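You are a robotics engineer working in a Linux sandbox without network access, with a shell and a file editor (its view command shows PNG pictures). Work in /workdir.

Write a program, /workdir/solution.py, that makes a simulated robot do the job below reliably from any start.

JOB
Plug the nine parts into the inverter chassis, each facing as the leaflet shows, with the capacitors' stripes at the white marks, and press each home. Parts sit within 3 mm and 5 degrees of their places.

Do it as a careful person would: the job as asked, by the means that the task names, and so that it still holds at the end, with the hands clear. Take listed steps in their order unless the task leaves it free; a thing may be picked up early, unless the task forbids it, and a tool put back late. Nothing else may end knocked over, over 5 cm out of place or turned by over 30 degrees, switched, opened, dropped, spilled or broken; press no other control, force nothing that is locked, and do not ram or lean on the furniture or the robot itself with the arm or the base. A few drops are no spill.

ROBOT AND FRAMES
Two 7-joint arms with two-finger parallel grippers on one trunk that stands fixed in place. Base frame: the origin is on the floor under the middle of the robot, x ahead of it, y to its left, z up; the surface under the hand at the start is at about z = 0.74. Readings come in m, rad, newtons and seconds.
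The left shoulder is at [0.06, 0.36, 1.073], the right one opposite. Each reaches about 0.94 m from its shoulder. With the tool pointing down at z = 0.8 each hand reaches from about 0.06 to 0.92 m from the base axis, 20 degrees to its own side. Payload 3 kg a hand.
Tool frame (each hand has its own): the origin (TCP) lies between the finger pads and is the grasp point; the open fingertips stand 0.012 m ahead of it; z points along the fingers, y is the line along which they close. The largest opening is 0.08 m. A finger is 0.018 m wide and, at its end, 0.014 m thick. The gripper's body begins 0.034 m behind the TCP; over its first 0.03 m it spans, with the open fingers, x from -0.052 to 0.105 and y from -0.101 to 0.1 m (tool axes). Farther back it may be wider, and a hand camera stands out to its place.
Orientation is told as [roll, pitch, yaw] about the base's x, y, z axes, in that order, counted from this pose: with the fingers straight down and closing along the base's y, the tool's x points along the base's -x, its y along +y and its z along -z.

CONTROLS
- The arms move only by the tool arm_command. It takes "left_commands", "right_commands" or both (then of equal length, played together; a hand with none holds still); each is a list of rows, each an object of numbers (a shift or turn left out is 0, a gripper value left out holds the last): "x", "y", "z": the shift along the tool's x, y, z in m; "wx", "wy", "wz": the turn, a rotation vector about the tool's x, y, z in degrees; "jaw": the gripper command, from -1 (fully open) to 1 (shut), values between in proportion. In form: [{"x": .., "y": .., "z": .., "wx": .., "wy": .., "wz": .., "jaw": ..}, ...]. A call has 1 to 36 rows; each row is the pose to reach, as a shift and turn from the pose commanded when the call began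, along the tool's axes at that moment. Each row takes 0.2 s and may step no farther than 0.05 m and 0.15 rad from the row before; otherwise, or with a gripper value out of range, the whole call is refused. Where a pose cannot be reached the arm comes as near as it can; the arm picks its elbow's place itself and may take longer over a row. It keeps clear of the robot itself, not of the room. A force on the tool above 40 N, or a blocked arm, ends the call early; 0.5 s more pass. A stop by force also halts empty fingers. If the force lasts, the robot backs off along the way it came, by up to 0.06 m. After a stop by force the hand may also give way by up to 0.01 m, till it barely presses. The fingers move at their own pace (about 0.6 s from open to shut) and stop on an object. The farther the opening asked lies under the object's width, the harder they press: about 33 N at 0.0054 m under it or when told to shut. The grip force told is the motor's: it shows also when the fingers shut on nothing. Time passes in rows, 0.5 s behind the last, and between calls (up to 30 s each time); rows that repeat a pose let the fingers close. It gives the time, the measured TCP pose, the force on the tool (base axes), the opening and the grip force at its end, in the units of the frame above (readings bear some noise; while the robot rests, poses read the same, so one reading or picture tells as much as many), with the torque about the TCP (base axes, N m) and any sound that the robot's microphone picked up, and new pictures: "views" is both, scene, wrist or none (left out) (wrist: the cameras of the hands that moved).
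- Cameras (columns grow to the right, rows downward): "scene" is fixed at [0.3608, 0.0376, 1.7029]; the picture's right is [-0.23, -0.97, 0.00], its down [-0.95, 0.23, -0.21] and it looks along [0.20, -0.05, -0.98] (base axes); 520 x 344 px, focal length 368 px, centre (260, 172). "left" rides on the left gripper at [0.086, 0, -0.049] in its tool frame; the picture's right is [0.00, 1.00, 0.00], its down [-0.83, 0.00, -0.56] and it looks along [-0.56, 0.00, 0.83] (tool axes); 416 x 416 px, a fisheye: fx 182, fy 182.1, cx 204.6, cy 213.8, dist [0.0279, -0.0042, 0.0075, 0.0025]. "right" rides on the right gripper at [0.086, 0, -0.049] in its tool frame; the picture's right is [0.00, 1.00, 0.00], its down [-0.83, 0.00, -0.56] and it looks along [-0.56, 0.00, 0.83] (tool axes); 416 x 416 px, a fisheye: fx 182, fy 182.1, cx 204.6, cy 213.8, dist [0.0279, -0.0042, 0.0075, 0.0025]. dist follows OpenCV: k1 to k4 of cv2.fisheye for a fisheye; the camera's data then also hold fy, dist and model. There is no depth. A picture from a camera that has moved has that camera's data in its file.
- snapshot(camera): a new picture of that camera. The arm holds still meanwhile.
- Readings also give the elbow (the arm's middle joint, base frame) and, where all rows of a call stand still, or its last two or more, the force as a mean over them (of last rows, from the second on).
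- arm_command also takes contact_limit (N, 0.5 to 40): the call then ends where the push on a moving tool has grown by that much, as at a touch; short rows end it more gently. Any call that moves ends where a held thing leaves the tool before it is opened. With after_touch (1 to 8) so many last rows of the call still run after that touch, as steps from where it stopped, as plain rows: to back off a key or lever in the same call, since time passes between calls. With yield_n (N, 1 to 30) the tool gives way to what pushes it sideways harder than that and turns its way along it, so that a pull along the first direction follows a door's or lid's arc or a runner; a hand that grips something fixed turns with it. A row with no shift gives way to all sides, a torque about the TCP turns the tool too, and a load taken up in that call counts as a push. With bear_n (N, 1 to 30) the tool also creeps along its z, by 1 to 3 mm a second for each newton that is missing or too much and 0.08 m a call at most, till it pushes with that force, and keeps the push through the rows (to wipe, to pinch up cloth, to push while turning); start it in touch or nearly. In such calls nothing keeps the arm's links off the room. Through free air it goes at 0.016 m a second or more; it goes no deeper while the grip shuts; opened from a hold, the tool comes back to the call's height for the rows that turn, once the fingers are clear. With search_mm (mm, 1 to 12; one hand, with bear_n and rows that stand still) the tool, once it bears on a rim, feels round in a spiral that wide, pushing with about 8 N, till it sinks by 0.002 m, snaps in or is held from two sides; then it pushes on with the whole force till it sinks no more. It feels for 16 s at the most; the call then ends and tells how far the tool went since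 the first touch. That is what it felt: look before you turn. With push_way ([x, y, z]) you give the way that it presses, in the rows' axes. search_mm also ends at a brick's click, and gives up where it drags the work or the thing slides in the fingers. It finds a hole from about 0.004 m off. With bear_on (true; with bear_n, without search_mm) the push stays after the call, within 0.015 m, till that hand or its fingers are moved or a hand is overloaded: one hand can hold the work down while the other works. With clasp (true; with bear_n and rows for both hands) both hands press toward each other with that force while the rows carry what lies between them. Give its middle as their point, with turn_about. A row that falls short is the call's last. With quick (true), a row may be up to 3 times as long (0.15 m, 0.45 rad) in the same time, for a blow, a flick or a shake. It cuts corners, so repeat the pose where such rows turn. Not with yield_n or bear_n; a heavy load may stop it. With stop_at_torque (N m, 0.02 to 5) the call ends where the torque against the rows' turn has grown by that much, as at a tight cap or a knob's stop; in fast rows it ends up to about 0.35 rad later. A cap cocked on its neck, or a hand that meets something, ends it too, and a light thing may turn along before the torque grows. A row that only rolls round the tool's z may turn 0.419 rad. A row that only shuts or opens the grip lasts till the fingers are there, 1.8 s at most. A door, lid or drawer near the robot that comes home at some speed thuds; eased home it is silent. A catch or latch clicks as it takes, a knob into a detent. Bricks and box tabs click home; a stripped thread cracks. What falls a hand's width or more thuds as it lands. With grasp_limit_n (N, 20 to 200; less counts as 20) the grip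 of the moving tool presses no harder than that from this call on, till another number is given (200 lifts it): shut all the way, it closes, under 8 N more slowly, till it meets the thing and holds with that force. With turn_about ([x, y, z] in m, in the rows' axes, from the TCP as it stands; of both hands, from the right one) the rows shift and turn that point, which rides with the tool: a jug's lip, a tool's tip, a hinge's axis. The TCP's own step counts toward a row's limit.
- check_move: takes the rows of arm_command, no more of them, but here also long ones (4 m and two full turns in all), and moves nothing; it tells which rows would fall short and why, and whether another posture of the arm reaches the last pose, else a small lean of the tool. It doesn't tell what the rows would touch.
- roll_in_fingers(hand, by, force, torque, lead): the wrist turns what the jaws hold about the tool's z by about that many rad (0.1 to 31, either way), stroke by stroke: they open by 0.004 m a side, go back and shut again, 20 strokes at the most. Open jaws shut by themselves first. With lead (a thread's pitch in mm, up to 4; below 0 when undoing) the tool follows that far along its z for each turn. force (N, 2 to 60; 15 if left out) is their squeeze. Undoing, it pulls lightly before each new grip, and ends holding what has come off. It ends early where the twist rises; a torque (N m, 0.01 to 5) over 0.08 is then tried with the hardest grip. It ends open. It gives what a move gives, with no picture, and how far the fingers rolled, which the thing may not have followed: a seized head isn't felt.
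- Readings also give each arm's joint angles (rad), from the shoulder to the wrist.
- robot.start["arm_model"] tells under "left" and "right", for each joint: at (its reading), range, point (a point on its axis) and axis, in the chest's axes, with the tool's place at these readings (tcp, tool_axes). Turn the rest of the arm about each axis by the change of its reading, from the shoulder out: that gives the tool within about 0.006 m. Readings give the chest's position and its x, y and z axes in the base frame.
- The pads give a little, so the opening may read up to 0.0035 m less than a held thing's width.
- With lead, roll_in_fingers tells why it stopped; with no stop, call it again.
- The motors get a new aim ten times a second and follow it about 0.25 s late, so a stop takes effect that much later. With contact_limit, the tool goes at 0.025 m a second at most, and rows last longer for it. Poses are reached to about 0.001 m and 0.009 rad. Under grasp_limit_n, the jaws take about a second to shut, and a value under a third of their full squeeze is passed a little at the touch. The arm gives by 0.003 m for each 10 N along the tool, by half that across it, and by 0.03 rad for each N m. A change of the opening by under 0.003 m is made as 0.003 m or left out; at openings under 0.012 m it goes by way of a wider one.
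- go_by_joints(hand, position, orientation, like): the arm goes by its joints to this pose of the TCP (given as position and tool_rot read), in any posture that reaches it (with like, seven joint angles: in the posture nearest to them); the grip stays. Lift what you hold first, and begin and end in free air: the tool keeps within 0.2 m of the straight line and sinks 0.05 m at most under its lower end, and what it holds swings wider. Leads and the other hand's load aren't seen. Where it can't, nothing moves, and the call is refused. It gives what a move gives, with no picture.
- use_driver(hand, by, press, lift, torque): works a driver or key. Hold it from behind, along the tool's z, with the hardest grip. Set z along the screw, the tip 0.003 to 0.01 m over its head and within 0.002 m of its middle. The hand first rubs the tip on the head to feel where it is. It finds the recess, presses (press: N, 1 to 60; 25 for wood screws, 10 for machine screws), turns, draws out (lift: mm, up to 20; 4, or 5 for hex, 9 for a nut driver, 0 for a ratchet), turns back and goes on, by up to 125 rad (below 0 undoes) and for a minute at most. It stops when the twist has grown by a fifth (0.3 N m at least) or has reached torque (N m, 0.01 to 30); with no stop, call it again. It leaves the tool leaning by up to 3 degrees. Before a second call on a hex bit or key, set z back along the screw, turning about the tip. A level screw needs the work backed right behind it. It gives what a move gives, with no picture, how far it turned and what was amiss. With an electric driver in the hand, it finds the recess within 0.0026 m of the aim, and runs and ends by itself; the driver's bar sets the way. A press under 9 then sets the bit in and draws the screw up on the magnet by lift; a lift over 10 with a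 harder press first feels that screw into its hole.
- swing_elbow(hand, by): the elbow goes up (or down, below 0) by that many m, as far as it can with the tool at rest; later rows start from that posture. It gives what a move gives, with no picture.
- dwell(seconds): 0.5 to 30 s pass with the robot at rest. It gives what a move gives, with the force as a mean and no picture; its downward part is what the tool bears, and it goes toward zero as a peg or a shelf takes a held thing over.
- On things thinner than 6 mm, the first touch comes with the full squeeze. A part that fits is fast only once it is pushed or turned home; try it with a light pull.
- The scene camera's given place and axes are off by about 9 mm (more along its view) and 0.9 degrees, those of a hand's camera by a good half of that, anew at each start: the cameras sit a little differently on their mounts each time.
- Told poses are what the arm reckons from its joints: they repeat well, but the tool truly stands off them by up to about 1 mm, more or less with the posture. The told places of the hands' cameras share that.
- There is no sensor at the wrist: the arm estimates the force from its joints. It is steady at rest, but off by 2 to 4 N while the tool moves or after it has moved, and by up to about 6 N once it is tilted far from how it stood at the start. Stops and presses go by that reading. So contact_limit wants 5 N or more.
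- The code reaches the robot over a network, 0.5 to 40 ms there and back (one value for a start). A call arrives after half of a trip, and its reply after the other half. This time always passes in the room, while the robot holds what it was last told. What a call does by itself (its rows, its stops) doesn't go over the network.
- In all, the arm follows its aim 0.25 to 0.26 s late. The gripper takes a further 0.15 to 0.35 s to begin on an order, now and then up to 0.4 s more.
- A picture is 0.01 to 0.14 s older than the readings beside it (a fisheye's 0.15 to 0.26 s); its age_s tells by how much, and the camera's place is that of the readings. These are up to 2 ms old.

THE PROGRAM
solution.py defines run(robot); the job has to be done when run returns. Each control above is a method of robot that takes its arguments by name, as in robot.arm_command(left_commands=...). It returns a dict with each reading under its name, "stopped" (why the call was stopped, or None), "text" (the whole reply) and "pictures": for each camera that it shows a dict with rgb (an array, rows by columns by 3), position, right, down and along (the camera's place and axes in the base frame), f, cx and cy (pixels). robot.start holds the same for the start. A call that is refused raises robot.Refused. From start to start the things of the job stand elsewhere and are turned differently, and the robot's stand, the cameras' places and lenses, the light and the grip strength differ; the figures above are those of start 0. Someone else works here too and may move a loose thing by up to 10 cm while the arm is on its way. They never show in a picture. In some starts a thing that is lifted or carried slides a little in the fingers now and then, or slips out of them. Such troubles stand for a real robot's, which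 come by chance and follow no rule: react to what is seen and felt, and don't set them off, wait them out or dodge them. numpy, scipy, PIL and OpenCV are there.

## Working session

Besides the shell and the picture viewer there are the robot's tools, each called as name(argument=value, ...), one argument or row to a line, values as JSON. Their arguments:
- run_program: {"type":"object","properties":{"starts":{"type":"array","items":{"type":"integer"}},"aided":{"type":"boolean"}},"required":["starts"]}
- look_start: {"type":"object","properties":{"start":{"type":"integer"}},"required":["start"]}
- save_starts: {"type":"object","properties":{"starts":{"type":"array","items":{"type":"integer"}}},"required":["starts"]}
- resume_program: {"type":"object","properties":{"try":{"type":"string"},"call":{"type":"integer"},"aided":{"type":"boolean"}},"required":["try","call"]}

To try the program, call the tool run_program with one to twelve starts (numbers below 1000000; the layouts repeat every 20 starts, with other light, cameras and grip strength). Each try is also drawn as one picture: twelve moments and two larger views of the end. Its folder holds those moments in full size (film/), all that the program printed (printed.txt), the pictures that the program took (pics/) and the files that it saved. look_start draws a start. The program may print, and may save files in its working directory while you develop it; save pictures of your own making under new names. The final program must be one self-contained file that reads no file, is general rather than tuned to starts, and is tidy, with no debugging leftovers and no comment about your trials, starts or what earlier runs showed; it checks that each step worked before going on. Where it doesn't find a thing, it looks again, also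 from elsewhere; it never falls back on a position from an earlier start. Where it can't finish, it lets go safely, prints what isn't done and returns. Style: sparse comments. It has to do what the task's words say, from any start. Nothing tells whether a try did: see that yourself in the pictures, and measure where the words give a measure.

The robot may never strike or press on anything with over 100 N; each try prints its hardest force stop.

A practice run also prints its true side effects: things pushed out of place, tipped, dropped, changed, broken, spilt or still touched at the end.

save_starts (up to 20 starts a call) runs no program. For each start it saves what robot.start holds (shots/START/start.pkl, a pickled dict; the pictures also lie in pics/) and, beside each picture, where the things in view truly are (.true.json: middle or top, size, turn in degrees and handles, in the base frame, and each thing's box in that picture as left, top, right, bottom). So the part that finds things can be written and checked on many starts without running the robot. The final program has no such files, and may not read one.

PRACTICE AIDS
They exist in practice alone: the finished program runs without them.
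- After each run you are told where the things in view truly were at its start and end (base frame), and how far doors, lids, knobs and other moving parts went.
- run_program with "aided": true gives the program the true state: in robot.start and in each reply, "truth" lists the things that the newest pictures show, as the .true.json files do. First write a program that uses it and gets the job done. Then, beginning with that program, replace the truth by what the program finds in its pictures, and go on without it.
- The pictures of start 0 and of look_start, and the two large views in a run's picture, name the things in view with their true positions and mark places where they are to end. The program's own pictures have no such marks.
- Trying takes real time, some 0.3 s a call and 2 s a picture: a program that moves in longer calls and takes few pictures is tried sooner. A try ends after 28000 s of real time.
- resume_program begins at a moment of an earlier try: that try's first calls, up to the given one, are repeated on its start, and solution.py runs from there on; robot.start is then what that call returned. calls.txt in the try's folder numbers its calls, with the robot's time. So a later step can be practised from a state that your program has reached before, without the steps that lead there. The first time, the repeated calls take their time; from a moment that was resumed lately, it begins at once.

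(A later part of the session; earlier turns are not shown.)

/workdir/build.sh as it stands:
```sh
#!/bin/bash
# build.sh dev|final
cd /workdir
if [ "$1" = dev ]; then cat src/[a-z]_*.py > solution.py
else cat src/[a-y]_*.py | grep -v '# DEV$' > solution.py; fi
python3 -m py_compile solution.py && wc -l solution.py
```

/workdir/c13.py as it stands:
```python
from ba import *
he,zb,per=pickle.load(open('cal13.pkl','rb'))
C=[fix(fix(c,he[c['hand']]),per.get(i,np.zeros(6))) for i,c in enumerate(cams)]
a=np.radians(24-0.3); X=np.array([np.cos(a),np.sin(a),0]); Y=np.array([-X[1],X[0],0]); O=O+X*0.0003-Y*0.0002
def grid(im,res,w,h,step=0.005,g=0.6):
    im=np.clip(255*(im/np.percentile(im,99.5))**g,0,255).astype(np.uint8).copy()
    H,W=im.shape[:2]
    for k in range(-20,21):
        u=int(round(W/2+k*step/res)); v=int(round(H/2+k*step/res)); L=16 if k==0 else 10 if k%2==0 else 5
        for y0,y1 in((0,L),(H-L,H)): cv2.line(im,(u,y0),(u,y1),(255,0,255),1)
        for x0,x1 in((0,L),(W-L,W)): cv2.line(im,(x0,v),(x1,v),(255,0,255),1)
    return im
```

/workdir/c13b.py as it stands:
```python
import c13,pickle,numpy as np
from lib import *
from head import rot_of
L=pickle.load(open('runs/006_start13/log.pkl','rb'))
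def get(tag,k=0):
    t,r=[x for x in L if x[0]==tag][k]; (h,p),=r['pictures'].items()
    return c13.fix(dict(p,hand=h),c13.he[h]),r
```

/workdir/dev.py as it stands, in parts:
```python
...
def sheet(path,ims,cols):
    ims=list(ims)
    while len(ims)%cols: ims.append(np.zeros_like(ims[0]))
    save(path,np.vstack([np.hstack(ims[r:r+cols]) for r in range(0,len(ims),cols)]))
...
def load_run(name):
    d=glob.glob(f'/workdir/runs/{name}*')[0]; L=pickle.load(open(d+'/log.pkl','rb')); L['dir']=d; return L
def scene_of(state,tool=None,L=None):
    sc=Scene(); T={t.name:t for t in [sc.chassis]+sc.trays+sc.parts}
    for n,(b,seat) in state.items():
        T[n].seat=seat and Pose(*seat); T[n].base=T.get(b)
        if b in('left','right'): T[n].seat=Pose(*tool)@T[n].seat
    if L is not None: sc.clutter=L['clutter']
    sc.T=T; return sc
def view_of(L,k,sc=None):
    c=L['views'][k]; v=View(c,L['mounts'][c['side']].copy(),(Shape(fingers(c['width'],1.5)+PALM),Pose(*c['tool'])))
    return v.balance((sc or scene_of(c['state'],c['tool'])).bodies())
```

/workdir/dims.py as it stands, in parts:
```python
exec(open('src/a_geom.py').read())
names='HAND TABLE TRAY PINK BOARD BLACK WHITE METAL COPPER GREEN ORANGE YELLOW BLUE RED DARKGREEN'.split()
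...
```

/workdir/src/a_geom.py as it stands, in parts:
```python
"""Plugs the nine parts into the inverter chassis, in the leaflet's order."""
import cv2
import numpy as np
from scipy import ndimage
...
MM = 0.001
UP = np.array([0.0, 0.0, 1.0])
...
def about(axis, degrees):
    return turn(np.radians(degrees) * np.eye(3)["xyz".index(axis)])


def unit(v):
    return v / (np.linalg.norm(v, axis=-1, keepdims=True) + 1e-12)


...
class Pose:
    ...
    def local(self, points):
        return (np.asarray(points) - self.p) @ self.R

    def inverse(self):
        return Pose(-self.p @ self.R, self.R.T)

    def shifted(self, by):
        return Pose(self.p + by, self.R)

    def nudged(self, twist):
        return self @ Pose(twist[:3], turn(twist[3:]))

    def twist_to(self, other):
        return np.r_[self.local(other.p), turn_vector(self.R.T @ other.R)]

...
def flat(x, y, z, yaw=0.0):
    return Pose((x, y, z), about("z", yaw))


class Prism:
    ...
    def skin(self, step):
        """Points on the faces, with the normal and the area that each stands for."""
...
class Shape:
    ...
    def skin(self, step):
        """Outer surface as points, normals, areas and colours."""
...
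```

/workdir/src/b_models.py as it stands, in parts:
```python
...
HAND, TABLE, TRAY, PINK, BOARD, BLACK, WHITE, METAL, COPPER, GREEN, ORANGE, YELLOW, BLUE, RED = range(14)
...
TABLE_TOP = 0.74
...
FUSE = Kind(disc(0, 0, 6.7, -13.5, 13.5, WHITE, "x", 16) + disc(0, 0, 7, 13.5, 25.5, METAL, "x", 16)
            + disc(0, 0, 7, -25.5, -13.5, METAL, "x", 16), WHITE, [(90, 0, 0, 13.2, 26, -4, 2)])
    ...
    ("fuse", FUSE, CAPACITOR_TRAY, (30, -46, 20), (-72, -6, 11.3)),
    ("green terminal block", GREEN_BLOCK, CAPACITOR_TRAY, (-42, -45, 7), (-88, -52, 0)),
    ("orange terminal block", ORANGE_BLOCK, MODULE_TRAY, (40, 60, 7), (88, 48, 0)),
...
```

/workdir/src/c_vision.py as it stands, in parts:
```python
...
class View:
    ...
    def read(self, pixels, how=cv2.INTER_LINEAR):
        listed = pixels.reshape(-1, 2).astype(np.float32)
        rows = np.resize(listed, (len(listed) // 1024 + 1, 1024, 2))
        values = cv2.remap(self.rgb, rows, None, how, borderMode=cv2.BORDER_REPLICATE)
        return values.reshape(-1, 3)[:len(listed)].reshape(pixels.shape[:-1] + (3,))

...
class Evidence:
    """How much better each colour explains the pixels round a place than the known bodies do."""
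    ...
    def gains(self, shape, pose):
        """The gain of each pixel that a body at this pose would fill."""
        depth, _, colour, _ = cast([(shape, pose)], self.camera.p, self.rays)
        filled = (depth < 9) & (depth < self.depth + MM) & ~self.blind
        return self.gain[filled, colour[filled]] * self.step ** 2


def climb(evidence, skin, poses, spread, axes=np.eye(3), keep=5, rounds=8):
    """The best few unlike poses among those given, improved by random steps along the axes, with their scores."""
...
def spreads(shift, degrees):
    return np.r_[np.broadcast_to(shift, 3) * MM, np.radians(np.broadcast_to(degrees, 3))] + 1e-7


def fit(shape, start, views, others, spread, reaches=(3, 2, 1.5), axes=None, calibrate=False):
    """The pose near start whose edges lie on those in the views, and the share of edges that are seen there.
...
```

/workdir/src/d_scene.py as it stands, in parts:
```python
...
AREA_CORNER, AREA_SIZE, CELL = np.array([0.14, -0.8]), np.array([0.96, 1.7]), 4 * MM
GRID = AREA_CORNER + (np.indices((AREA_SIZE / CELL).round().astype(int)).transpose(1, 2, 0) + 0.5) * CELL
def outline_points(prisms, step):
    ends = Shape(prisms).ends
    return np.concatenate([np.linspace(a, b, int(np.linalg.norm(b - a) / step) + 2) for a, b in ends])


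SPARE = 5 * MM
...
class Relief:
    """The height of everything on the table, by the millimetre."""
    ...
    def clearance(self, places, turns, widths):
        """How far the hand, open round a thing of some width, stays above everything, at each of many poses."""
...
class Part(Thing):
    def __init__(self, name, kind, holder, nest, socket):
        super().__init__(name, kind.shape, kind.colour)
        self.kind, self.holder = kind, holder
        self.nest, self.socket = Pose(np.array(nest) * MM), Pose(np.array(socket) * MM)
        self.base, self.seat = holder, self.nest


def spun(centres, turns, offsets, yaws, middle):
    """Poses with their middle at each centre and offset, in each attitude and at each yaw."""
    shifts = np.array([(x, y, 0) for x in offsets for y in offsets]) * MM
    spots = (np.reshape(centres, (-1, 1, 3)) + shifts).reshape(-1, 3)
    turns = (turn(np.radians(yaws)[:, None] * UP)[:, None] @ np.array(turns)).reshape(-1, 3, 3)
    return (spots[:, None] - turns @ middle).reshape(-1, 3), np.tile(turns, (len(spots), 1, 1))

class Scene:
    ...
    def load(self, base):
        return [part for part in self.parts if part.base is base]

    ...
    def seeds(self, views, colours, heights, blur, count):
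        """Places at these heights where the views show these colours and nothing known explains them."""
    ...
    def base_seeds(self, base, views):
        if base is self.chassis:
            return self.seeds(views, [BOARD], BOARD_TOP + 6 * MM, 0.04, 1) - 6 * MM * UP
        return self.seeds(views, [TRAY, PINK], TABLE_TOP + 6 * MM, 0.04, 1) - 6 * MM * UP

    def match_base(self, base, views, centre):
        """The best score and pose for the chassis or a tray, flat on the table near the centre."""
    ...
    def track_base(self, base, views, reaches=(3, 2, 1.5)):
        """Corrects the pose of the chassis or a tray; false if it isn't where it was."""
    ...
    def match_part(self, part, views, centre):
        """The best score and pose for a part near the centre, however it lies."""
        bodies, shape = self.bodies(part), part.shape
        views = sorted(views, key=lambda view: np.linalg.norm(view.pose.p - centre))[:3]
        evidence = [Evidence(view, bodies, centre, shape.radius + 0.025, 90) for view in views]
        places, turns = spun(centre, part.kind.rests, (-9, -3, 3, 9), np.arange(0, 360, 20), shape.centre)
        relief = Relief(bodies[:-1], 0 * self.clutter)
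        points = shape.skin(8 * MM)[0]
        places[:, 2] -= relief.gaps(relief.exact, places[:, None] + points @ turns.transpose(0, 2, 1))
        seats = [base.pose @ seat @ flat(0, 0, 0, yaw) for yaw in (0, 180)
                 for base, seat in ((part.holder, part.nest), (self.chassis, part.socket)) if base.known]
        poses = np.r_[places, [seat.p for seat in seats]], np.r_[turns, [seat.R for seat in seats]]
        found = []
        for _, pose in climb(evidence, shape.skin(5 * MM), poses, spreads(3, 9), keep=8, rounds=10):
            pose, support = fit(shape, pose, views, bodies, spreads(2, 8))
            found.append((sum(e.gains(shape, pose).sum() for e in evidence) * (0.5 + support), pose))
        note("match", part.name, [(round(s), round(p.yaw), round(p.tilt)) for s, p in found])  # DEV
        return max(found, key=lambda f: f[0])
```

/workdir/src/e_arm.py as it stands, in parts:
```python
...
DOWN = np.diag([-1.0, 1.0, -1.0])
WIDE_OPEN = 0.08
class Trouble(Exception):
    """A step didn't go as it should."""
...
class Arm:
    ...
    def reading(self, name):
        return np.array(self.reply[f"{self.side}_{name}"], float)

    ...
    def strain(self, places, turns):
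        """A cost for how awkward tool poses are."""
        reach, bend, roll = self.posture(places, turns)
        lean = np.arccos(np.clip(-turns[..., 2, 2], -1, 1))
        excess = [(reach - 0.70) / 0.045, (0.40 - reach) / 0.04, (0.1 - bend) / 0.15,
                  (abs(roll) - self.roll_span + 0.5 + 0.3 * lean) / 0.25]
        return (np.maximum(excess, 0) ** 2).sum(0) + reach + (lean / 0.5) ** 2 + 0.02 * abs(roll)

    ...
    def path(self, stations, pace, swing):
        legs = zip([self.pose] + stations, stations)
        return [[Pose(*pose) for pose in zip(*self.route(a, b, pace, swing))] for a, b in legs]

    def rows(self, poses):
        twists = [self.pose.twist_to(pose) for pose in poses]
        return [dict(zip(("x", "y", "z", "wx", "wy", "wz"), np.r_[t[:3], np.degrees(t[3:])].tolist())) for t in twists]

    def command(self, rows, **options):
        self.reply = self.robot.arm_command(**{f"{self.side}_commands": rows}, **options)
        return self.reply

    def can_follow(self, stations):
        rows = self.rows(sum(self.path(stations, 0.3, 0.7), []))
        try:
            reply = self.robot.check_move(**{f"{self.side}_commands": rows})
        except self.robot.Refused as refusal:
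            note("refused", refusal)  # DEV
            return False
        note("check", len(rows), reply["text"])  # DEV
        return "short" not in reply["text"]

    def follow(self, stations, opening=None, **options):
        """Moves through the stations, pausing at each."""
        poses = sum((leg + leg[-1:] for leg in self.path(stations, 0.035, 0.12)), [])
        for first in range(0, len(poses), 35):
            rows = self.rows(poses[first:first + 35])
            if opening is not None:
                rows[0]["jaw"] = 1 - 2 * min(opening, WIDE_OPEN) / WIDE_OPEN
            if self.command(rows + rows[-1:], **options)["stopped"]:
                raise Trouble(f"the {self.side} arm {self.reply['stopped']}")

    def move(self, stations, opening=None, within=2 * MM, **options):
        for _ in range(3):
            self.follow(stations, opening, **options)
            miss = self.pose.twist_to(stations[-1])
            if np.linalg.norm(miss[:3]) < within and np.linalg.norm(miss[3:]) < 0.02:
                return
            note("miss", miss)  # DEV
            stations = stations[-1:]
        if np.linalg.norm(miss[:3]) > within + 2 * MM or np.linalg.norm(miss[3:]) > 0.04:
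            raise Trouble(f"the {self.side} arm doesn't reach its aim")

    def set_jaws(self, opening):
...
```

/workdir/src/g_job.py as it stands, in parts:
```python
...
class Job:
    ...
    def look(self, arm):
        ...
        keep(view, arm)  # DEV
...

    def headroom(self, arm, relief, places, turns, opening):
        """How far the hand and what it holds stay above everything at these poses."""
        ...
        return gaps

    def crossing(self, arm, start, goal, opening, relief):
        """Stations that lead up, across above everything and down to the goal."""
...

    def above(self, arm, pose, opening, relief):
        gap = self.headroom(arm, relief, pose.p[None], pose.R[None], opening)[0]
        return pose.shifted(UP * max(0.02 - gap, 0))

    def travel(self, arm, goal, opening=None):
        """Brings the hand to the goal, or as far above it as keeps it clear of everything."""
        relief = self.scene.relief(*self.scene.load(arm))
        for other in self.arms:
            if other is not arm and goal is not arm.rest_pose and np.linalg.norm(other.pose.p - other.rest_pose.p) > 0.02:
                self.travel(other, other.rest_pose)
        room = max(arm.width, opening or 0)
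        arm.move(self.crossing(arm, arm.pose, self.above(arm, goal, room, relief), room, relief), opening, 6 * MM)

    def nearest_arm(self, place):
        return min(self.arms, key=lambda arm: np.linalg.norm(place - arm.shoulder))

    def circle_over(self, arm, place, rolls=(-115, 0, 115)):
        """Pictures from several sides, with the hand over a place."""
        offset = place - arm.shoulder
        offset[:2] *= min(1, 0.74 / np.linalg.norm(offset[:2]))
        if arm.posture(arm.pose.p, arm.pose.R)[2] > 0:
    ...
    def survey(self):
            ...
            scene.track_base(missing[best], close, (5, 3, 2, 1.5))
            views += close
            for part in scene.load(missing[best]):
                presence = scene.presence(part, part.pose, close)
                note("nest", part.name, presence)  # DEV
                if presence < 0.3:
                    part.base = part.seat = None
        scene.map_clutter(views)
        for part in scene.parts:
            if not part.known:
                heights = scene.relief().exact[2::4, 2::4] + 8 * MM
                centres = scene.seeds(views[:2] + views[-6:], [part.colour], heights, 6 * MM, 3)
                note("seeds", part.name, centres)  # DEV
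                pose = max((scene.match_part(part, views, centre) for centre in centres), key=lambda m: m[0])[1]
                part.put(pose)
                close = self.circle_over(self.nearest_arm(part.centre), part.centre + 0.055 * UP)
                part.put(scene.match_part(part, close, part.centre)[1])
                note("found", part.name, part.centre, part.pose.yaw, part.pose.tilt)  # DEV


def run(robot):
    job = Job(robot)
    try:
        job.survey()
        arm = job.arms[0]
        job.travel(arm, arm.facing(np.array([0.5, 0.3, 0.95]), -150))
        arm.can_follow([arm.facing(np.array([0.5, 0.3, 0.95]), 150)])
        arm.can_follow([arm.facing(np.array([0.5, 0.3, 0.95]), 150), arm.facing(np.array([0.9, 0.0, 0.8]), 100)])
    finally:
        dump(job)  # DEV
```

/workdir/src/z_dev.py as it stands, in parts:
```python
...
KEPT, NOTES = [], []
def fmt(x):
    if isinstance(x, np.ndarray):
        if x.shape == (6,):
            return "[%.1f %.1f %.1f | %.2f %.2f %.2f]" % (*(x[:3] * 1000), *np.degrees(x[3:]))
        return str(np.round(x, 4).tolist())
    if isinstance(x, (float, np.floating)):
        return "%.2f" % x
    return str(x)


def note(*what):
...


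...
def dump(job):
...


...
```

View /workdir/v/a.png

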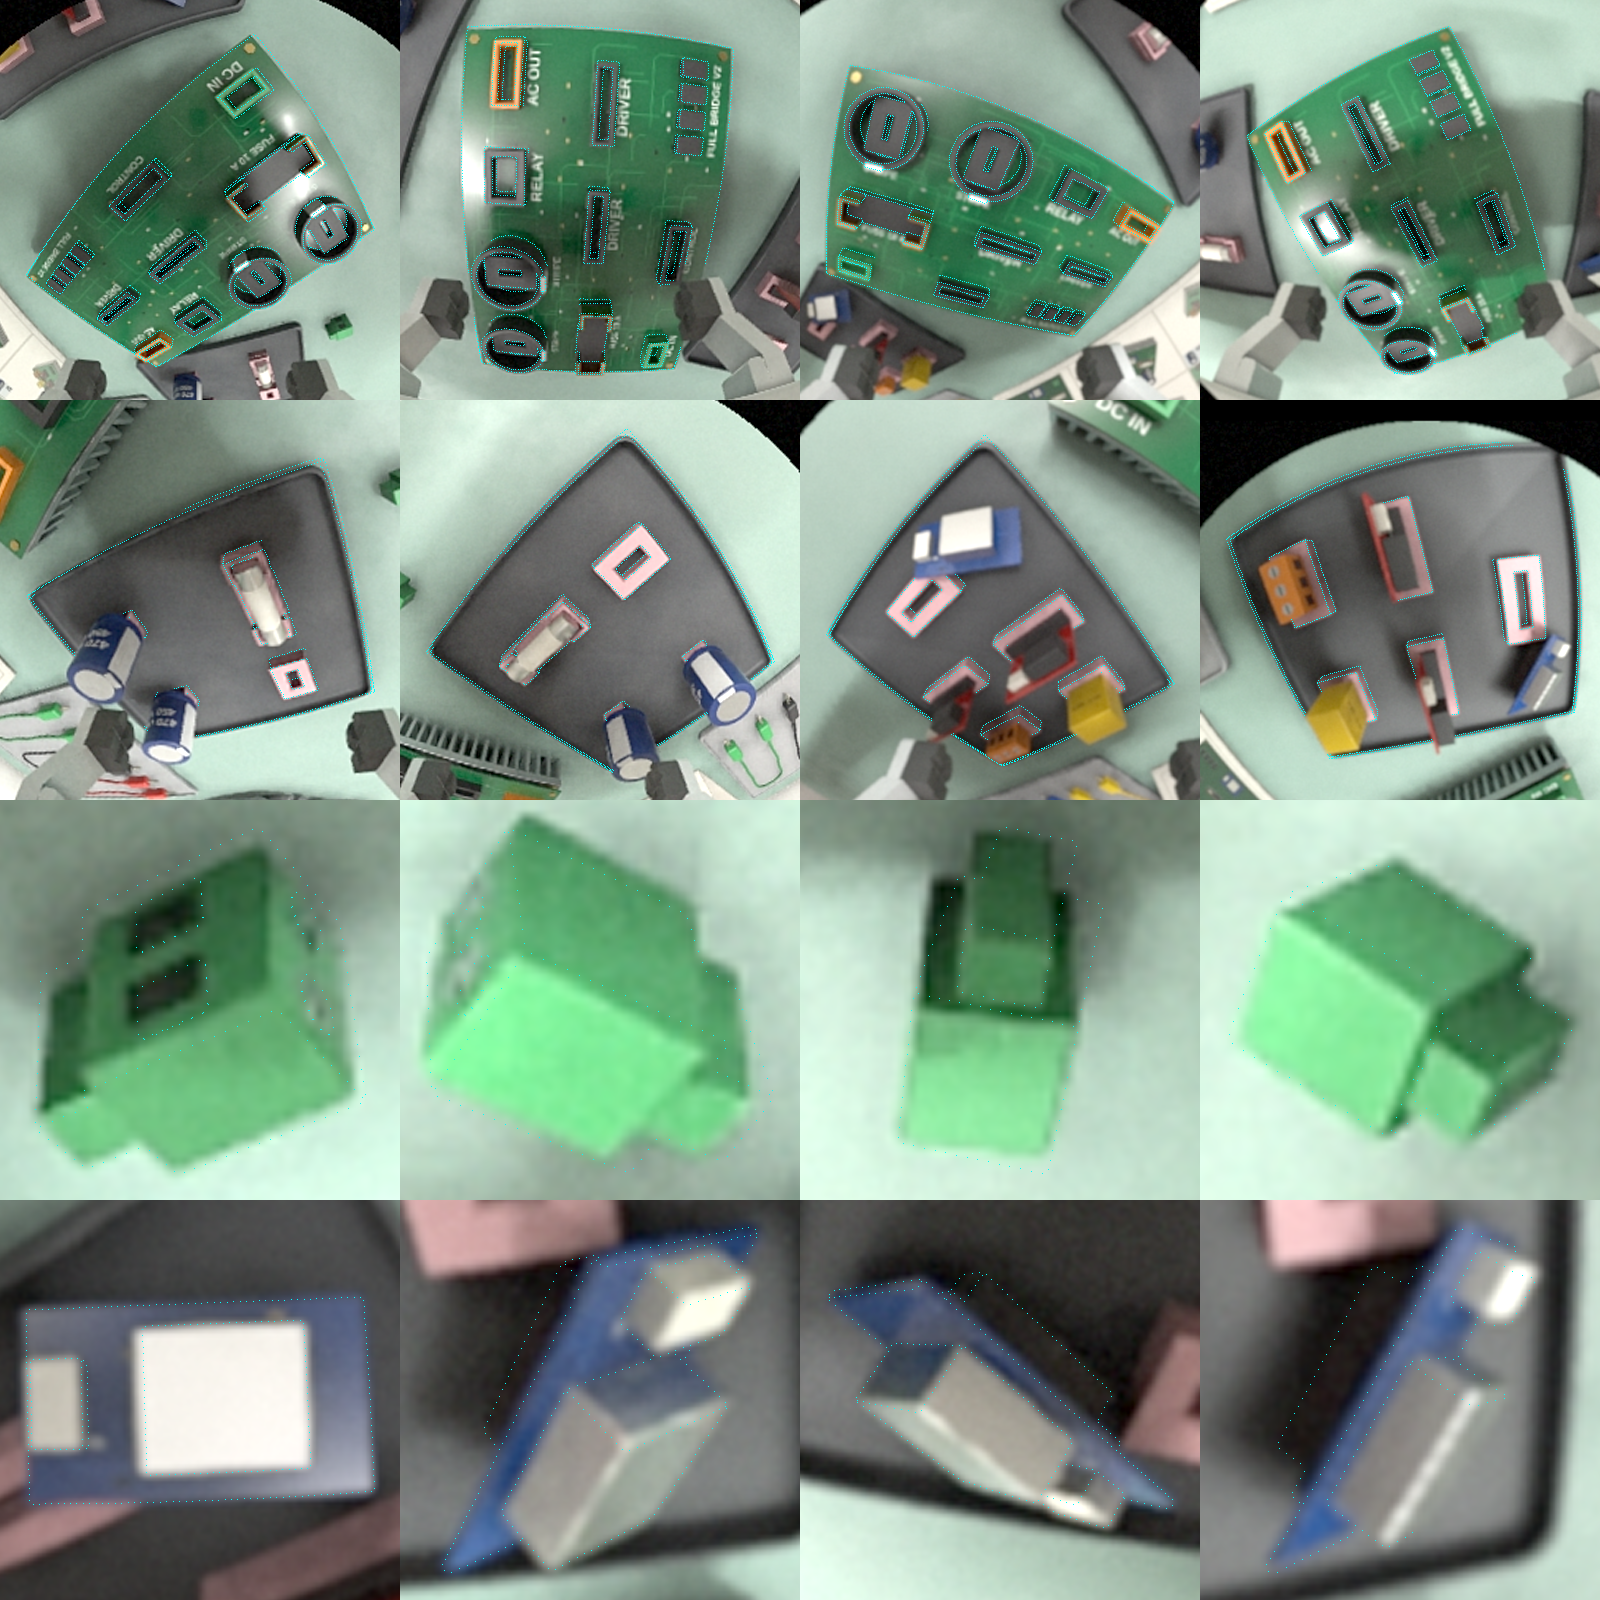

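```bash
cd /workdir; cat > src/f_plan.py <<'E'


# ---------------------------------------------------------------- choosing grasps and places

class Grasps:
    """Tool poses in a part's frame, each with the width that it takes and a cost."""

    def __init__(self, places, turns, widths, costs):
        self.places, self.turns, self.widths, self.costs = self.columns = places, turns, widths, costs

    def __getitem__(self, which):
        return Grasps(*(column[which] for column in self.columns))

    def __len__(self):
        return len(self.costs)

    def at(self, pose):
        return pose(self.places), pose.R @ self.turns

    def clear_at(self, pose, relief, least=1.2 * MM):
        """Those that leave the hand clear of everything with the part at a pose; close calls cost more."""
        turns = self.at(pose)[1]
        some = self[(turns[:, 2, 2] < -0.45) & (abs(turns[:, 2, 1]) < 0.43)]
        gaps = relief.clearance(*some.at(pose), some.widths)
        costs = some.costs + np.maximum(1 - gaps / (5 * MM), 0) ** 2 + 8 * some.at(pose)[1][:, 2, 1] ** 2
        return Grasps(some.places, some.turns, some.widths, costs)[gaps > least]


@functools.lru_cache(None)
def pinch_grasps(kind, pinch):
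    azimuth, x, y, width, length, low, high = pinch
    across = about("z", azimuth)[:, 0]
    along, origin = np.cross(across, UP), np.array([x, y, 0.0])
    side = 2 * min(4, length // 4)
    u, z, angle = (g.ravel() for g in np.meshgrid(np.arange(-side, side + 1, 2), np.arange(high + 6, low - 3, -2),
                                                  np.radians(np.arange(-148, 149, 4))))

    def on_pad(points):
        du, dz = np.float32(points[:, 0] - u[:, None]), np.float32(points[:, 1] - z[:, None])
        sin, cos = np.float32(np.sin(angle)[:, None]), np.float32(np.cos(angle)[:, None])
        return abs(du * cos + dz * sin), du * sin - dz * cos

    face = (np.indices((12, 12)).reshape(2, -1).T + 0.5) / 12 * (length, high - low) + (-length / 2, low)
    touch = np.clip(9.5 - np.abs(on_pad(face)), 0, 1).prod(0)
    full = min(length, 18) * min(high - low, 18)
    cover = np.minimum(touch.mean(1) * length * (high - low) / full, 1)
    lever = touch @ face[:, 0] / (touch.sum(1) + 1e-6) + origin @ along
    costs = 2.5 * (1 - cover) ** 2 + 1 - full / 324 + (lever / 7) ** 2

    points = (outline_points(kind.shape.prisms, 4 * MM) / MM - origin) @ np.c_[along, UP, across]
    hull, proud = points[ConvexHull(points[:, :2]).vertices], points[abs(points[:, 2]) > width / 2 + 1.5]
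    sideways, ahead = on_pad(proud)
    good = (cover > 0.28) & (on_pad(hull)[1] > -32).all(1) & ((sideways > 12) | (ahead > 10.5)).all(1)

    pointing = np.outer(np.sin(angle), along) - np.outer(np.cos(angle), UP)
    places = (origin + np.outer(u, along) + np.outer(z, UP) - 3 * pointing) * MM
    turns = np.stack([np.cross(across, pointing), np.broadcast_to(across, pointing.shape), pointing], 2)
    return [(places[good], turns[good] * flip, np.full(good.sum(), width * MM), costs[good])
            for flip in ((1, 1, 1), (-1, -1, 1))]


def all_grasps(kind):
    return Grasps(*map(np.concatenate, zip(*sum((pinch_grasps(kind, pinch) for pinch in kind.pinches), []))))


class Plan:
    """One hand takes a part and brings it to a seat on a base, or on the table."""

    def __init__(self, cost, arm, grasp, base, seat):
        self.cost, self.arm, self.base, self.seat = cost, arm, base, seat
        self.grasp, self.width = Pose(grasp.places, grasp.turns), grasp.widths

    @property
    def goal(self):
        return self.seat if self.base is None else self.base.pose @ self.seat


def free_spots(relief, near):
    """A few well separated places on the table with much room round them."""
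    room = ndimage.distance_transform_edt(relief.exact[2::4, 2::4] < TABLE_TOP + MM) * CELL
    cost = (np.linalg.norm(GRID - near[:2], axis=2) + 6 * np.maximum(0.15 - room, 0)
            + 5 * np.maximum(0.36 - GRID[..., 0], 0))
    spots = []
    for _ in range(5):
        spots.append(np.r_[GRID.reshape(-1, 2)[cost.argmin()], TABLE_TOP])
        cost[np.linalg.norm(GRID - spots[-1][:2], axis=2) < 0.12] = np.inf
    return spots


def still_to_do(pose, home, arms):
    """A guess at the cost of the steps that follow once a part lies at a pose."""
    if pose.tilt < 60:
        holds = [about("z", yaw) @ DOWN for yaw in (0, 180)]
        return 6 + pose.tilt / 15 + min(arm.strain(pose.p, pose.R @ hold) + arm.strain(home.p, home.R @ hold)
                                        for arm in arms for hold in holds)
    top = unit(pose.R[:, 2] * (1, 1, 0) + 1e-6)
    hold = about("z", np.degrees(np.arctan2(top[1], top[0]))) @ about("y", 50) @ DOWN
    return 10 + pose.tilt / 10 + min(arm.strain(pose.p, hold) for arm in arms)


def plans(scene, arms, part, grasps, relief):
    """Ways to bring a part home or else to a handier place, the best first."""
    held = part.base in arms
    home = scene.chassis.pose @ part.socket

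    def options(some, base, seat, extra, count):
        found = []
        for arm in [part.base] if held else arms:
            places, turns = some.at(seat if base is None else base.pose @ seat)
            costs = some.costs + arm.strain(places, turns) + (0 if held else arm.strain(*some.at(part.pose))) + extra
            if base is not None:
                costs += 2 * np.maximum(np.arccos(-turns[:, 2, 2].clip(-1, 1)) / 0.3 - 1, 0) ** 2
            for _ in range(count):
                if len(costs) and costs.min() < 80:
                    best = costs.argmin()
                    found.append(Plan(costs[best], arm, some[best], base, seat))
                    costs[(turns * turns[best]).sum((1, 2)) > 2.93] = np.inf
        return found

    found = sorted(options(grasps.clear_at(home, relief), scene.chassis, part.socket, 0, 5), key=lambda p: p.cost)
    while found and found[0].cost < 9:
        yield found.pop(0)

    if np.linalg.norm(part.pose.p - part.holder.pose(part.nest.p)) > 5 * MM or held:
        for seat in (part.nest, part.nest @ flat(0, 0, 0, 180)):
            nest = part.holder.pose @ seat
            if relief.gaps(relief.exact, nest(part.shape.skin(4 * MM)[0])) > -10 * MM:
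                found += options(grasps.clear_at(nest, relief), part.holder, seat, still_to_do(nest, home, arms) + 2, 2)
    bare, spots = Relief([], 0 * scene.clutter), free_spots(relief, (part.pose.p + home.p) / 2)
    for rest in part.kind.steady:
        middle, depth = rest @ part.shape.centre * (1, 1, 0), (part.shape.corners @ rest[2]).min()
        seats = [(k, flat(*spot, yaw) @ Pose(-middle - depth * UP, rest))
                 for k, spot in enumerate(spots) for yaw in range(0, 360, 30)]
        some = grasps.clear_at(seats[0][1], bare)
        leans = sum(np.arccos(-some.at(pose)[1][:, 2, 2].clip(-1, 1)) ** 2 for pose in (part.pose, seats[0][1]))
        some = some[np.argsort(some.costs + 4 * leans)[:200]]
        for k, seat in seats if len(some) else []:
            found += options(some, None, seat, still_to_do(seat, home, arms) + 0.2 * k, 1)
    for plan in sorted(found, key=lambda p: p.cost):
        tool = plan.goal @ plan.grasp
        if relief.clearance(tool.p[None], tool.R[None], plan.width[None])[0] > MM:
            yield plan
E
python3 - <<'E'
s=open('src/a_geom.py').read()
s=s.replace('import cv2\n','import functools\nimport itertools\n\nimport cv2\n',1)
open('src/a_geom.py','w').write(s)

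s=open('src/e_arm.py').read()
a=s.index("    def rows(self"); b=s.index("    def command(")
s=s[:a]+'''    def rows(self, poses):
        start, rows, swing = self.pose, [], np.zeros(3)
        for pose in poses:
            twist = start.twist_to(pose)
            swing = min(twist[3:], twist[3:] - 2 * np.pi * unit(twist[3:]), key=lambda w: np.linalg.norm(w - swing))
            rows.append(dict(zip(("x", "y", "z", "wx", "wy", "wz"), np.r_[twist[:3], np.degrees(swing)].tolist())))
        return rows

'''+s[b:]
a=s.index("    def can_follow"); b=s.index("    def move(")
s=s[:a]+'''    def can_follow(self, stations):
        rows = self.rows(sum(self.path(stations, 0.3, 0.5), []))
        try:
            text = self.robot.check_move(**{f"{self.side}_commands": rows[:36]})["text"]
        except self.robot.Refused as refusal:
            note("refused", refusal)  # DEV
            return False
        note("check", len(rows), text)  # DEV
        return "would fall short" not in text

    def follow(self, stations, opening, **options):
        """Moves through the stations, pausing at each."""
        poses = sum((leg + leg[-1:] for leg in self.path(stations, 0.035, 0.12)), [])
        while poses:
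            rows = self.rows(poses[:35])
            rows = list(itertools.takewhile(lambda row: np.linalg.norm([row["wx"], row["wy"], row["wz"]]) < 175, rows))
            poses = poses[len(rows):]
            if opening is not None:
                rows[0]["jaw"] = 1 - 2 * min(opening, WIDE_OPEN) / WIDE_OPEN
            if self.command(rows + rows[-1:], **options)["stopped"]:
                raise Trouble(f"the {self.side} arm {self.reply['stopped']}")

'''+s[b:]
s+='''
    def press(self, force, **options):
        """Bears straight down with a force; true if something snapped home."""
        reply = self.command([{}] * 6, bear_n=force, push_way=(-self.pose.R[2]).tolist(), **options)
        note("press", force, reply["t"], reply.get("heard"), self.reading("wrist_force"), reply["stopped"])  # DEV
        return "snap" in str(reply.get("heard"))
'''
open('src/e_arm.py','w').write(s)

s=open('src/d_scene.py').read()
s=s.replace('''        self.base, self.seat = holder, self.nest
''','''        self.base, self.seat = holder, self.nest
        self.width = 0.0

    def put(self, pose, base=None):
        if self.kind is FUSE and not isinstance(base, Arm) and abs(pose.R[2, 0]) < 0.9:
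            across = unit(np.cross(UP, pose.R[:, 0]))
            pose = Pose(pose.p, np.c_[pose.R[:, 0], across, np.cross(pose.R[:, 0], across)])
        super().put(pose, base)
''')
s=s.replace("            pose, support = fit(shape, pose, views, bodies, spreads(2, 8))","            pose, support = fit(shape, pose, views, bodies, spreads(3, 10), (5, 4, 3, 2, 1.5))")
s+='''
    def track_part(self, part, views, spread, axes=None):
        """Corrects the pose of a part; false if it isn't where it was."""
        pose, support = fit(part.shape, part.pose, views, self.bodies(part), spread, (4, 3, 2, 1.5), axes)
        presence = self.presence(part, pose, views)
        note("track", part.name, support, presence, part.pose.twist_to(pose))  # DEV
        if support > 0.3 and presence > 0.3:
            part.put(pose, part.base)
        return support > 0.3 and presence > 0.3

    def track_held(self, part, view):
        """Finds where a part sits in the fingers now; it can have slid and turned between the pads."""
        tool, bodies, shape = part.base.pose, self.bodies(part), part.shape
        evidence = Evidence(view, bodies, part.centre, shape.radius + 0.015, 130)
        slides = [tool @ Pose(np.array([x, 0, z]) * MM, about("y", angle)) @ part.seat
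                  for x in range(-8, 9, 4) for z in range(-4, 17, 4) for angle in range(-40, 41, 10)]
        starts = np.array([pose.p for pose in slides]), np.array([pose.R for pose in slides])
        climbed = climb([evidence], shape.skin(4 * MM), starts, spreads((2, 0, 2), (0, 5, 0)), tool.R, keep=2)
        found = []
        for start, shift, degrees in [(part.pose, 1.2, 1.5)] + [(pose, 3, 6) for _, pose in climbed]:
            spread = spreads((shift, 0.5, shift), (0.4, degrees, 0.4))
            pose, support = fit(shape, start, [view], bodies, spread, (4, 3, 2, 1.5), tool.R)
            found.append((support + 0.08 * (not found), evidence.gains(shape, pose).sum(), pose))
        note("held", part.name, *[f"{s:.2f} {g:.0f} " + fmt(tool.twist_to(p @ part.seat.inverse())) for s, g, p in found])  # DEV
        part.put(max(found, key=lambda f: f[0])[2], part.base)
'''
open('src/d_scene.py','w').write(s)

s=open('src/g_job.py').read()
a=s.index("    def above("); b=s.index("    def nearest_arm")
s=s[:a]+'''    def above(self, arm, pose, opening, relief):
        """The pose drawn back, square to the fingers' closing line, till it is clear of everything."""
        way = unit(UP - pose.R[2, 1] * pose.R[:, 1])
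        for _ in range(3):
            pose = pose.shifted(way * max(0.02 - self.headroom(arm, relief, pose.p[None], pose.R[None], opening)[0], 0))
        return pose

    def give_way(self, arm):
        for other in self.arms:
            if other is not arm and np.linalg.norm(other.pose.p - other.rest_pose.p) > 0.02:
                self.travel(other, other.rest_pose)

    def travel(self, arm, goal, opening=None):
        """Brings the hand to the goal, or as far above it as keeps it clear of everything."""
        if goal is not arm.rest_pose:
            self.give_way(arm)
        relief, room = self.scene.relief(*self.scene.load(arm)), opening or arm.width
        arm.move(self.crossing(arm, arm.pose, self.above(arm, goal, room, relief), room, relief), opening, 6 * MM)

'''+s[b:]
a=s.index("        for part in scene.parts:\n            if not part.known:")
s=s[:a]+'''        for part in scene.parts:
            if not part.known:
                self.examine(part, views[:2] + views[-6:])

    def examine(self, part, views):
        """Looks closely at the likeliest places of a part in the views; true if it is at one of them."""
        scene = self.scene
        centres = scene.seeds(views, [part.colour], scene.relief().exact[2::4, 2::4] + 8 * MM, 6 * MM, 4)
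        note("seeds", part.name, centres)  # DEV
        for score, pose in sorted((scene.match_part(part, views, centre) for centre in centres), key=lambda m: -m[0]):
            if scene.presence(part, pose, views) < 0.2:
                continue
            part.put(pose)
            close = self.circle_over(self.nearest_arm(part.centre), part.centre + 0.055 * UP)
            part.put(scene.match_part(part, close, part.centre)[1])
            if scene.track_part(part, close, spreads(1, 3)):
                note("found", part.name, part.centre, part.pose.yaw, part.pose.tilt)  # DEV
                return True
            part.base = part.seat = None
        return False

    def review(self, place):
        """Looks round a place again and finds what has moved."""
        scene = self.scene
        arm = ([arm for arm in self.arms if scene.load(arm)] + [self.nearest_arm(place)])[0]
        views = self.circle_over(arm, np.r_[place[:2], 0.92])
        for base in [scene.chassis] + scene.trays:
            if not base.known or np.linalg.norm(base.pose.p[:2] - place[:2]) < 0.22 and not scene.track_base(base, views):
                base.seat = None
                for centre in scene.base_seeds(base, views):
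                    base.put(scene.match_base(base, views, centre)[1])
                    if not scene.track_base(base, views, (5, 3, 2, 1.5)):
                        base.seat = None
        for part in scene.parts:
            if part.known and part.base is not arm and scene.presence(part, part.pose, views) < -0.2:
                part.base = part.seat = None
        for part in scene.parts:
            if not part.known and not scene.load(arm):
                self.examine(part, views)

    def choose(self, part):
        relief = self.scene.relief(part)
        if part.base in self.arms:
            grasp = part.seat.inverse()
            grasps = Grasps(grasp.p[None], grasp.R[None], np.array([part.width]), np.zeros(1))
        else:
            grasps = all_grasps(part.kind).clear_at(part.pose, relief)
        for plan in itertools.islice(plans(self.scene, self.arms, part, grasps, relief), 16):
            pick, place = part.pose @ plan.grasp, plan.goal @ plan.grasp
            stations = [] if part.base in self.arms else [pick.shifted(0.08 * UP), pick, pick.shifted(0.1 * UP)]
            self.give_way(plan.arm)
            note("plan", part.name, plan.arm.side, plan.cost, plan.grasp.p, 180 - pick.tilt, 180 - place.tilt, plan.width * 1000, plan.base and plan.base.name, plan.goal.p, plan.goal.tilt)  # DEV
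            if plan.arm.can_follow(stations + [place.shifted(0.07 * UP), place]):
                return plan
        raise Trouble("no way to take it and bring it on")

    def fetch(self, part):
        """Takes a part in the fingers; gives the plan that it was taken for."""
        scene = self.scene
        for _ in range(3):
            plan, before = self.choose(part), part.pose
            arm = plan.arm
            self.travel(arm, part.pose @ plan.grasp, plan.width + 2 * SPARE)
            views = [self.look(arm)]
            if part.base is not None and not scene.track_base(part.base, views):
                raise Trouble(f"the {part.base.name} has moved")
            spread = spreads((1.5, 1.5, 0.4), (0.5, 0.5, 3))
            if not scene.track_part(part, views, spread, np.eye(3)):
                raise Trouble("it isn't where it was")
            if np.linalg.norm(before.p - part.pose.p) < 3 * MM:
                break
        target = part.pose @ plan.grasp
        arm.move([self.above(arm, target, arm.width, scene.relief()), target], within=1.2 * MM, contact_limit=12)
        arm.set_jaws(0)
        note("grip", arm.width * 1000, target.twist_to(arm.pose), arm.reading("wrist_force"))  # DEV
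        if abs(arm.width + 0.5 * MM - plan.width) > 2 * MM:
            raise Trouble("the fingers didn't close on it as planned")
        part.base, part.seat = arm, plan.grasp.nudged(target.twist_to(arm.pose) * (1, 0, 1, 0, 1, 0)).inverse()
        part.width = arm.width
        return plan

    def deliver(self, part, plan):
        scene, arm = self.scene, part.base
        for _ in range(3):
            self.travel(arm, plan.goal @ part.seat.inverse())
            view = self.look(arm)
            if plan.base is not None and not scene.track_base(plan.base, [view]):
                raise Trouble(f"the {plan.base.name} has moved")
            scene.track_held(part, view)
            slide = plan.grasp.twist_to(part.seat.inverse())
            if np.linalg.norm(slide[:3]) < 2.5 * MM and np.linalg.norm(slide[3:]) < 0.07:
                break
            plan = self.choose(part)
        target = plan.goal @ part.seat.inverse()
        if plan.base is None:
            arm.move([target.shifted(8 * MM * UP), target], within=1.2 * MM, contact_limit=10)
        else:
            self.plug(part, plan, target)
        part.put(part.pose if plan.base is None else plan.goal, plan.base)
        arm.set_jaws(part.width + 2 * SPARE)
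        arm.move([self.above(arm, arm.pose, arm.width, scene.relief())], within=6 * MM)
        views = [self.look(arm)]
        if plan.base is not None:
            scene.track_base(plan.base, views)
        if not scene.track_part(part, views, spreads(1.5, 2)):
            raise Trouble("it didn't stay as it was put")

    def plug(self, part, plan, target):
        arm = part.base
        arm.move([target.shifted(13 * MM * UP)], within=MM, contact_limit=12)
        snapped = arm.press(27 if plan.base is self.scene.chassis else 9, search_mm=4)
        offset = plan.goal.local(part.pose.p)
        note("plug", part.name, snapped, plan.goal.twist_to(part.pose))  # DEV
        if np.linalg.norm(arm.reading("wrist_force")) > 6:
            arm.press(1)
        if not snapped and (offset[2] > 2 * MM or plan.base is self.scene.chassis):
            raise Trouble("it didn't go in")

    def is_home(self, part):
        if not part.known or part.base is not self.scene.chassis:
            return False
        offset = part.socket.twist_to(part.seat)
        return np.linalg.norm(offset[:3]) < 2.5 * MM and np.linalg.norm(offset[3:]) < np.radians(4.5)

    def regroup(self, part):
        """After a mishap: gets the hands clear and looks at how things stand."""
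        scene, place = self.scene, None
        for arm in self.arms:
            for held in scene.load(arm):
                if arm.width < held.width - 3 * MM:
                    held.base = held.seat = None
                    place = arm.pose.p
            if arm.pose.p[2] < 0.9:
                if not scene.load(arm):
                    arm.set_jaws(min(arm.width + 2 * SPARE, WIDE_OPEN))
                arm.move([arm.pose.shifted(0.04 * UP)], within=6 * MM)
                place = arm.pose.p
        self.review(place if place is not None else part.pose.p if part.known else scene.chassis.pose.p)

    def install(self, part):
        for _ in range(8):
            if self.is_home(part):
                return
            try:
                if not part.known:
                    raise Trouble("it isn't in sight")
                self.deliver(part, self.choose(part) if part.base in self.arms else self.fetch(part))
            except Trouble as trouble:
                print(f"{part.name}: {trouble}")
                note("TROUBLE", part.name, trouble)  # DEV
                self.regroup(part)


def run(robot):
    job = Job(robot)
    try:
        job.survey()
        for part in job.scene.parts:
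            job.install(part)
        for arm in job.arms:
            job.travel(arm, arm.rest_pose)
        print("home:", [job.is_home(part) for part in job.scene.parts])
    finally:
        dump(job)  # DEV
'''
open('src/g_job.py','w').write(s)
E
./build.sh dev
cat > /tmp/t.py <<'E'
exec(open('/workdir/dev.py').read())
L=load_run('009'); sc=scene_of(L['state'],L=L)
class Rb: start=pickle.load(open('shots/1/start.pkl','rb'))
arms=[Arm(Rb,'left'),Arm(Rb,'right')]
p=sc.T['green terminal block']; vs=[view_of(L,k,sc) for k in(18,19,20)]; p.put(sc.match_part(p,vs,p.centre)[1]); print(NOTES[-1],p.centre)
for part in sc.parts:
    t=time.time(); rel=sc.relief(part); G=all_grasps(part.kind); t1=time.time(); g=G.clear_at(part.pose,rel)
    ps=list(itertools.islice(plans(sc,arms,part,g,rel),3)); print(part.name,len(G),len(g),'%.1f %.1f'%(t1-t,time.time()-t1))
    for pl in ps: print('   ',pl.arm.side,fmt(pl.cost),fmt(pl.grasp.p*1000),'yaw',round(pl.grasp.yaw),round(180-(part.pose@pl.grasp).tilt),round(180-(pl.goal@pl.grasp).tilt),pl.width,pl.base and pl.base.name,fmt(pl.goal.p),round(pl.goal.tilt))
    part.base,part.seat=sc.chassis,part.socket
E
python3 /tmp/t.py
```

```text
1423 solution.py
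   1.3 v-1 match green terminal block [(3326, 176, 172), (3017, 4, 177), (3251, -163, 168), (3099, 18, 168), (3097, -179, 108), (3378, -163, 96), (2598, -81, 164), (2257, 95, 168)] [0.49596217 0.3132421  0.75303574]
fuse 9948 134 0.0 0.2
    left 2.05 [0.0, 0.0, 9.0] yaw 180 0 0 0.0132 chassis [0.5509, 0.1195, 0.7917] 0
    left 2.09 [0.0, 0.0, 9.0] yaw 0 0 0 0.0132 chassis [0.5509, 0.1195, 0.7917] 0
    left 3.95 [4.8269, -0.0, 10.8838] yaw 180 16 16 0.0132 chassis [0.5509, 0.1195, 0.7917] 0
green terminal block 33162 1357 0.1 0.4
    left 23.91 [-6.9982, 0.0, 18.1047] yaw 180 9 2 0.016 None [0.4019, 0.2931, 0.751] 90
    left 23.92 [-6.9982, 0.0, 18.1047] yaw 180 9 2 0.016 None [0.407, 0.2982, 0.751] 90
    left 23.92 [-6.9982, 0.0, 18.1047] yaw 180 9 2 0.016 None [0.4, 0.2861, 0.751] 90
orange terminal block 33592 2894 0.1 0.6
    left 3.43 [0.0, -0.8269, 26.8838] yaw 90 16 16 0.0325 chassis [0.6784, 0.2302, 0.7802] 0
    left 4.26 [-2.6237, 0.0, 28.9344] yaw 180 12 12 0.016 chassis [0.6784, 0.2302, 0.7802] 0
    left 5.61 [0.0, -2.0, 25.0] yaw 90 0 0 0.0325 chassis [0.6784, 0.2302, 0.7802] 0
control module 21612 35 0.0 0.3
    left 13.68 [0.0, 6.364, 20.847] yaw -90 9 52 0.056 None [0.402, 0.034, 0.74] 0
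    right 14.04 [0.0, 6.364, 20.847] yaw -90 9 52 0.056 None [0.398, -0.086, 0.74] 0
    right 14.08 [0.0, 6.364, 20.847] yaw -90 9 52 0.056 None [0.398, -0.086, 0.74] 0
first driver card 18776 3613 0.0 0.4
    left 2.09 [-0.25, -0.55, 41.5] yaw 180 0 0 0.0109 chassis [0.6234, 0.1536, 0.7804] 0
    left 2.34 [0.0, 2.1, 40.0] yaw 90 0 0 0.044 chassis [0.6234, 0.1536, 0.7804] 0
    right 2.77 [-2.8737, -0.55, 41.4344] yaw 0 12 12 0.0109 chassis [0.6234, 0.1536, 0.7804] 0
second driver card 18776 5962 0.0 0.5
    left 2.53 [-2.6675, -0.55, 41.4708] yaw 180 8 8 0.0109 chassis [0.6844, 0.1786, 0.7803] 0
    left 2.78 [0.0, 1.6825, 39.9708] yaw 90 8 8 0.044 chassis [0.6844, 0.1786, 0.7803] 0
    left 4.00 [-1.8325, -0.55, 41.4708] yaw 180 8 8 0.0109 chassis [0.6844, 0.1786, 0.7803] 0
relay 46948 8541 0.1 0.9
    left 1.73 [0.0, -0.4175, 33.9708] yaw 90 8 8 0.0285 chassis [0.6284, 0.2097, 0.7803] 0
    left 1.97 [-0.4175, 0.0, 35.9708] yaw 180 8 8 0.0216 chassis [0.6284, 0.2097, 0.7803] 0
    left 3.07 [0.0, -1.2202, 33.7406] yaw 90 24 24 0.0285 chassis [0.6284, 0.2097, 0.7803] 0
first capacitor 114996 16136 0.2 1.9
    left 1.74 [-4.0, 0.0, 43.0] yaw 180 0 0 0.0346 chassis [0.5219, 0.1638, 0.7803] 0
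    left 1.74 [-2.8284, 2.8284, 43.0] yaw 135 0 0 0.0346 chassis [0.5219, 0.1638, 0.7803] 0
    left 1.74 [0.0, -4.0, 43.0] yaw 90 0 0 0.0346 chassis [0.5219, 0.1638, 0.7803] 0
second capacitor 114996 29557 0.0 2.4
    left 1.78 [-2.8284, -2.8284, 43.0] yaw -135 0 0 0.0346 chassis [0.5755, 0.1858, 0.7803] 0
    left 1.78 [-4.0, 0.0, 43.0] yaw 180 0 0 0.0346 chassis [0.5755, 0.1858, 0.7803] 0
    left 1.79 [-2.8284, 2.8284, 43.0] yaw 135 0 0 0.0346 chassis [0.5755, 0.1858, 0.7803] 0
```

```bash
cd /workdir; cat > /tmp/t.py <<'E'
exec(open('/workdir/dev.py').read())
L=load_run('009'); sc=scene_of(L['state'],L=L); ims=[]
p=sc.T['green terminal block']
for k in(18,19,20):
    v=view_of(L,k,sc); e=Evidence(v,sc.bodies(p),p.centre,.045); n=e.size
    px=e.corner+np.indices((n,n)).transpose(1,2,0)[...,::-1]*e.step; rgb=v.read(px)
    ims.append(cv2.resize(np.uint8(rgb.clip(0,255)),(330,330)))
    for c in(GREEN,BLACK,METAL): ims.append(cv2.resize(cv2.applyColorMap(np.uint8(np.clip(e.gain[:,c].reshape(n,n).T*28+128,0,255)),cv2.COLORMAP_JET)[:,:,::-1],(330,330)))
sheet('v/a.png',ims,4)
import c13b
ims=[]
for tag in('org:side','relay:side','cap:side','fuse:side'):
    for k in(0,1): ims.append(c13b.get(tag,k)[0]['rgb'])
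sheet('v/b.png',ims,4)
E
python3 /tmp/t.py
```

```text
(no output)
```

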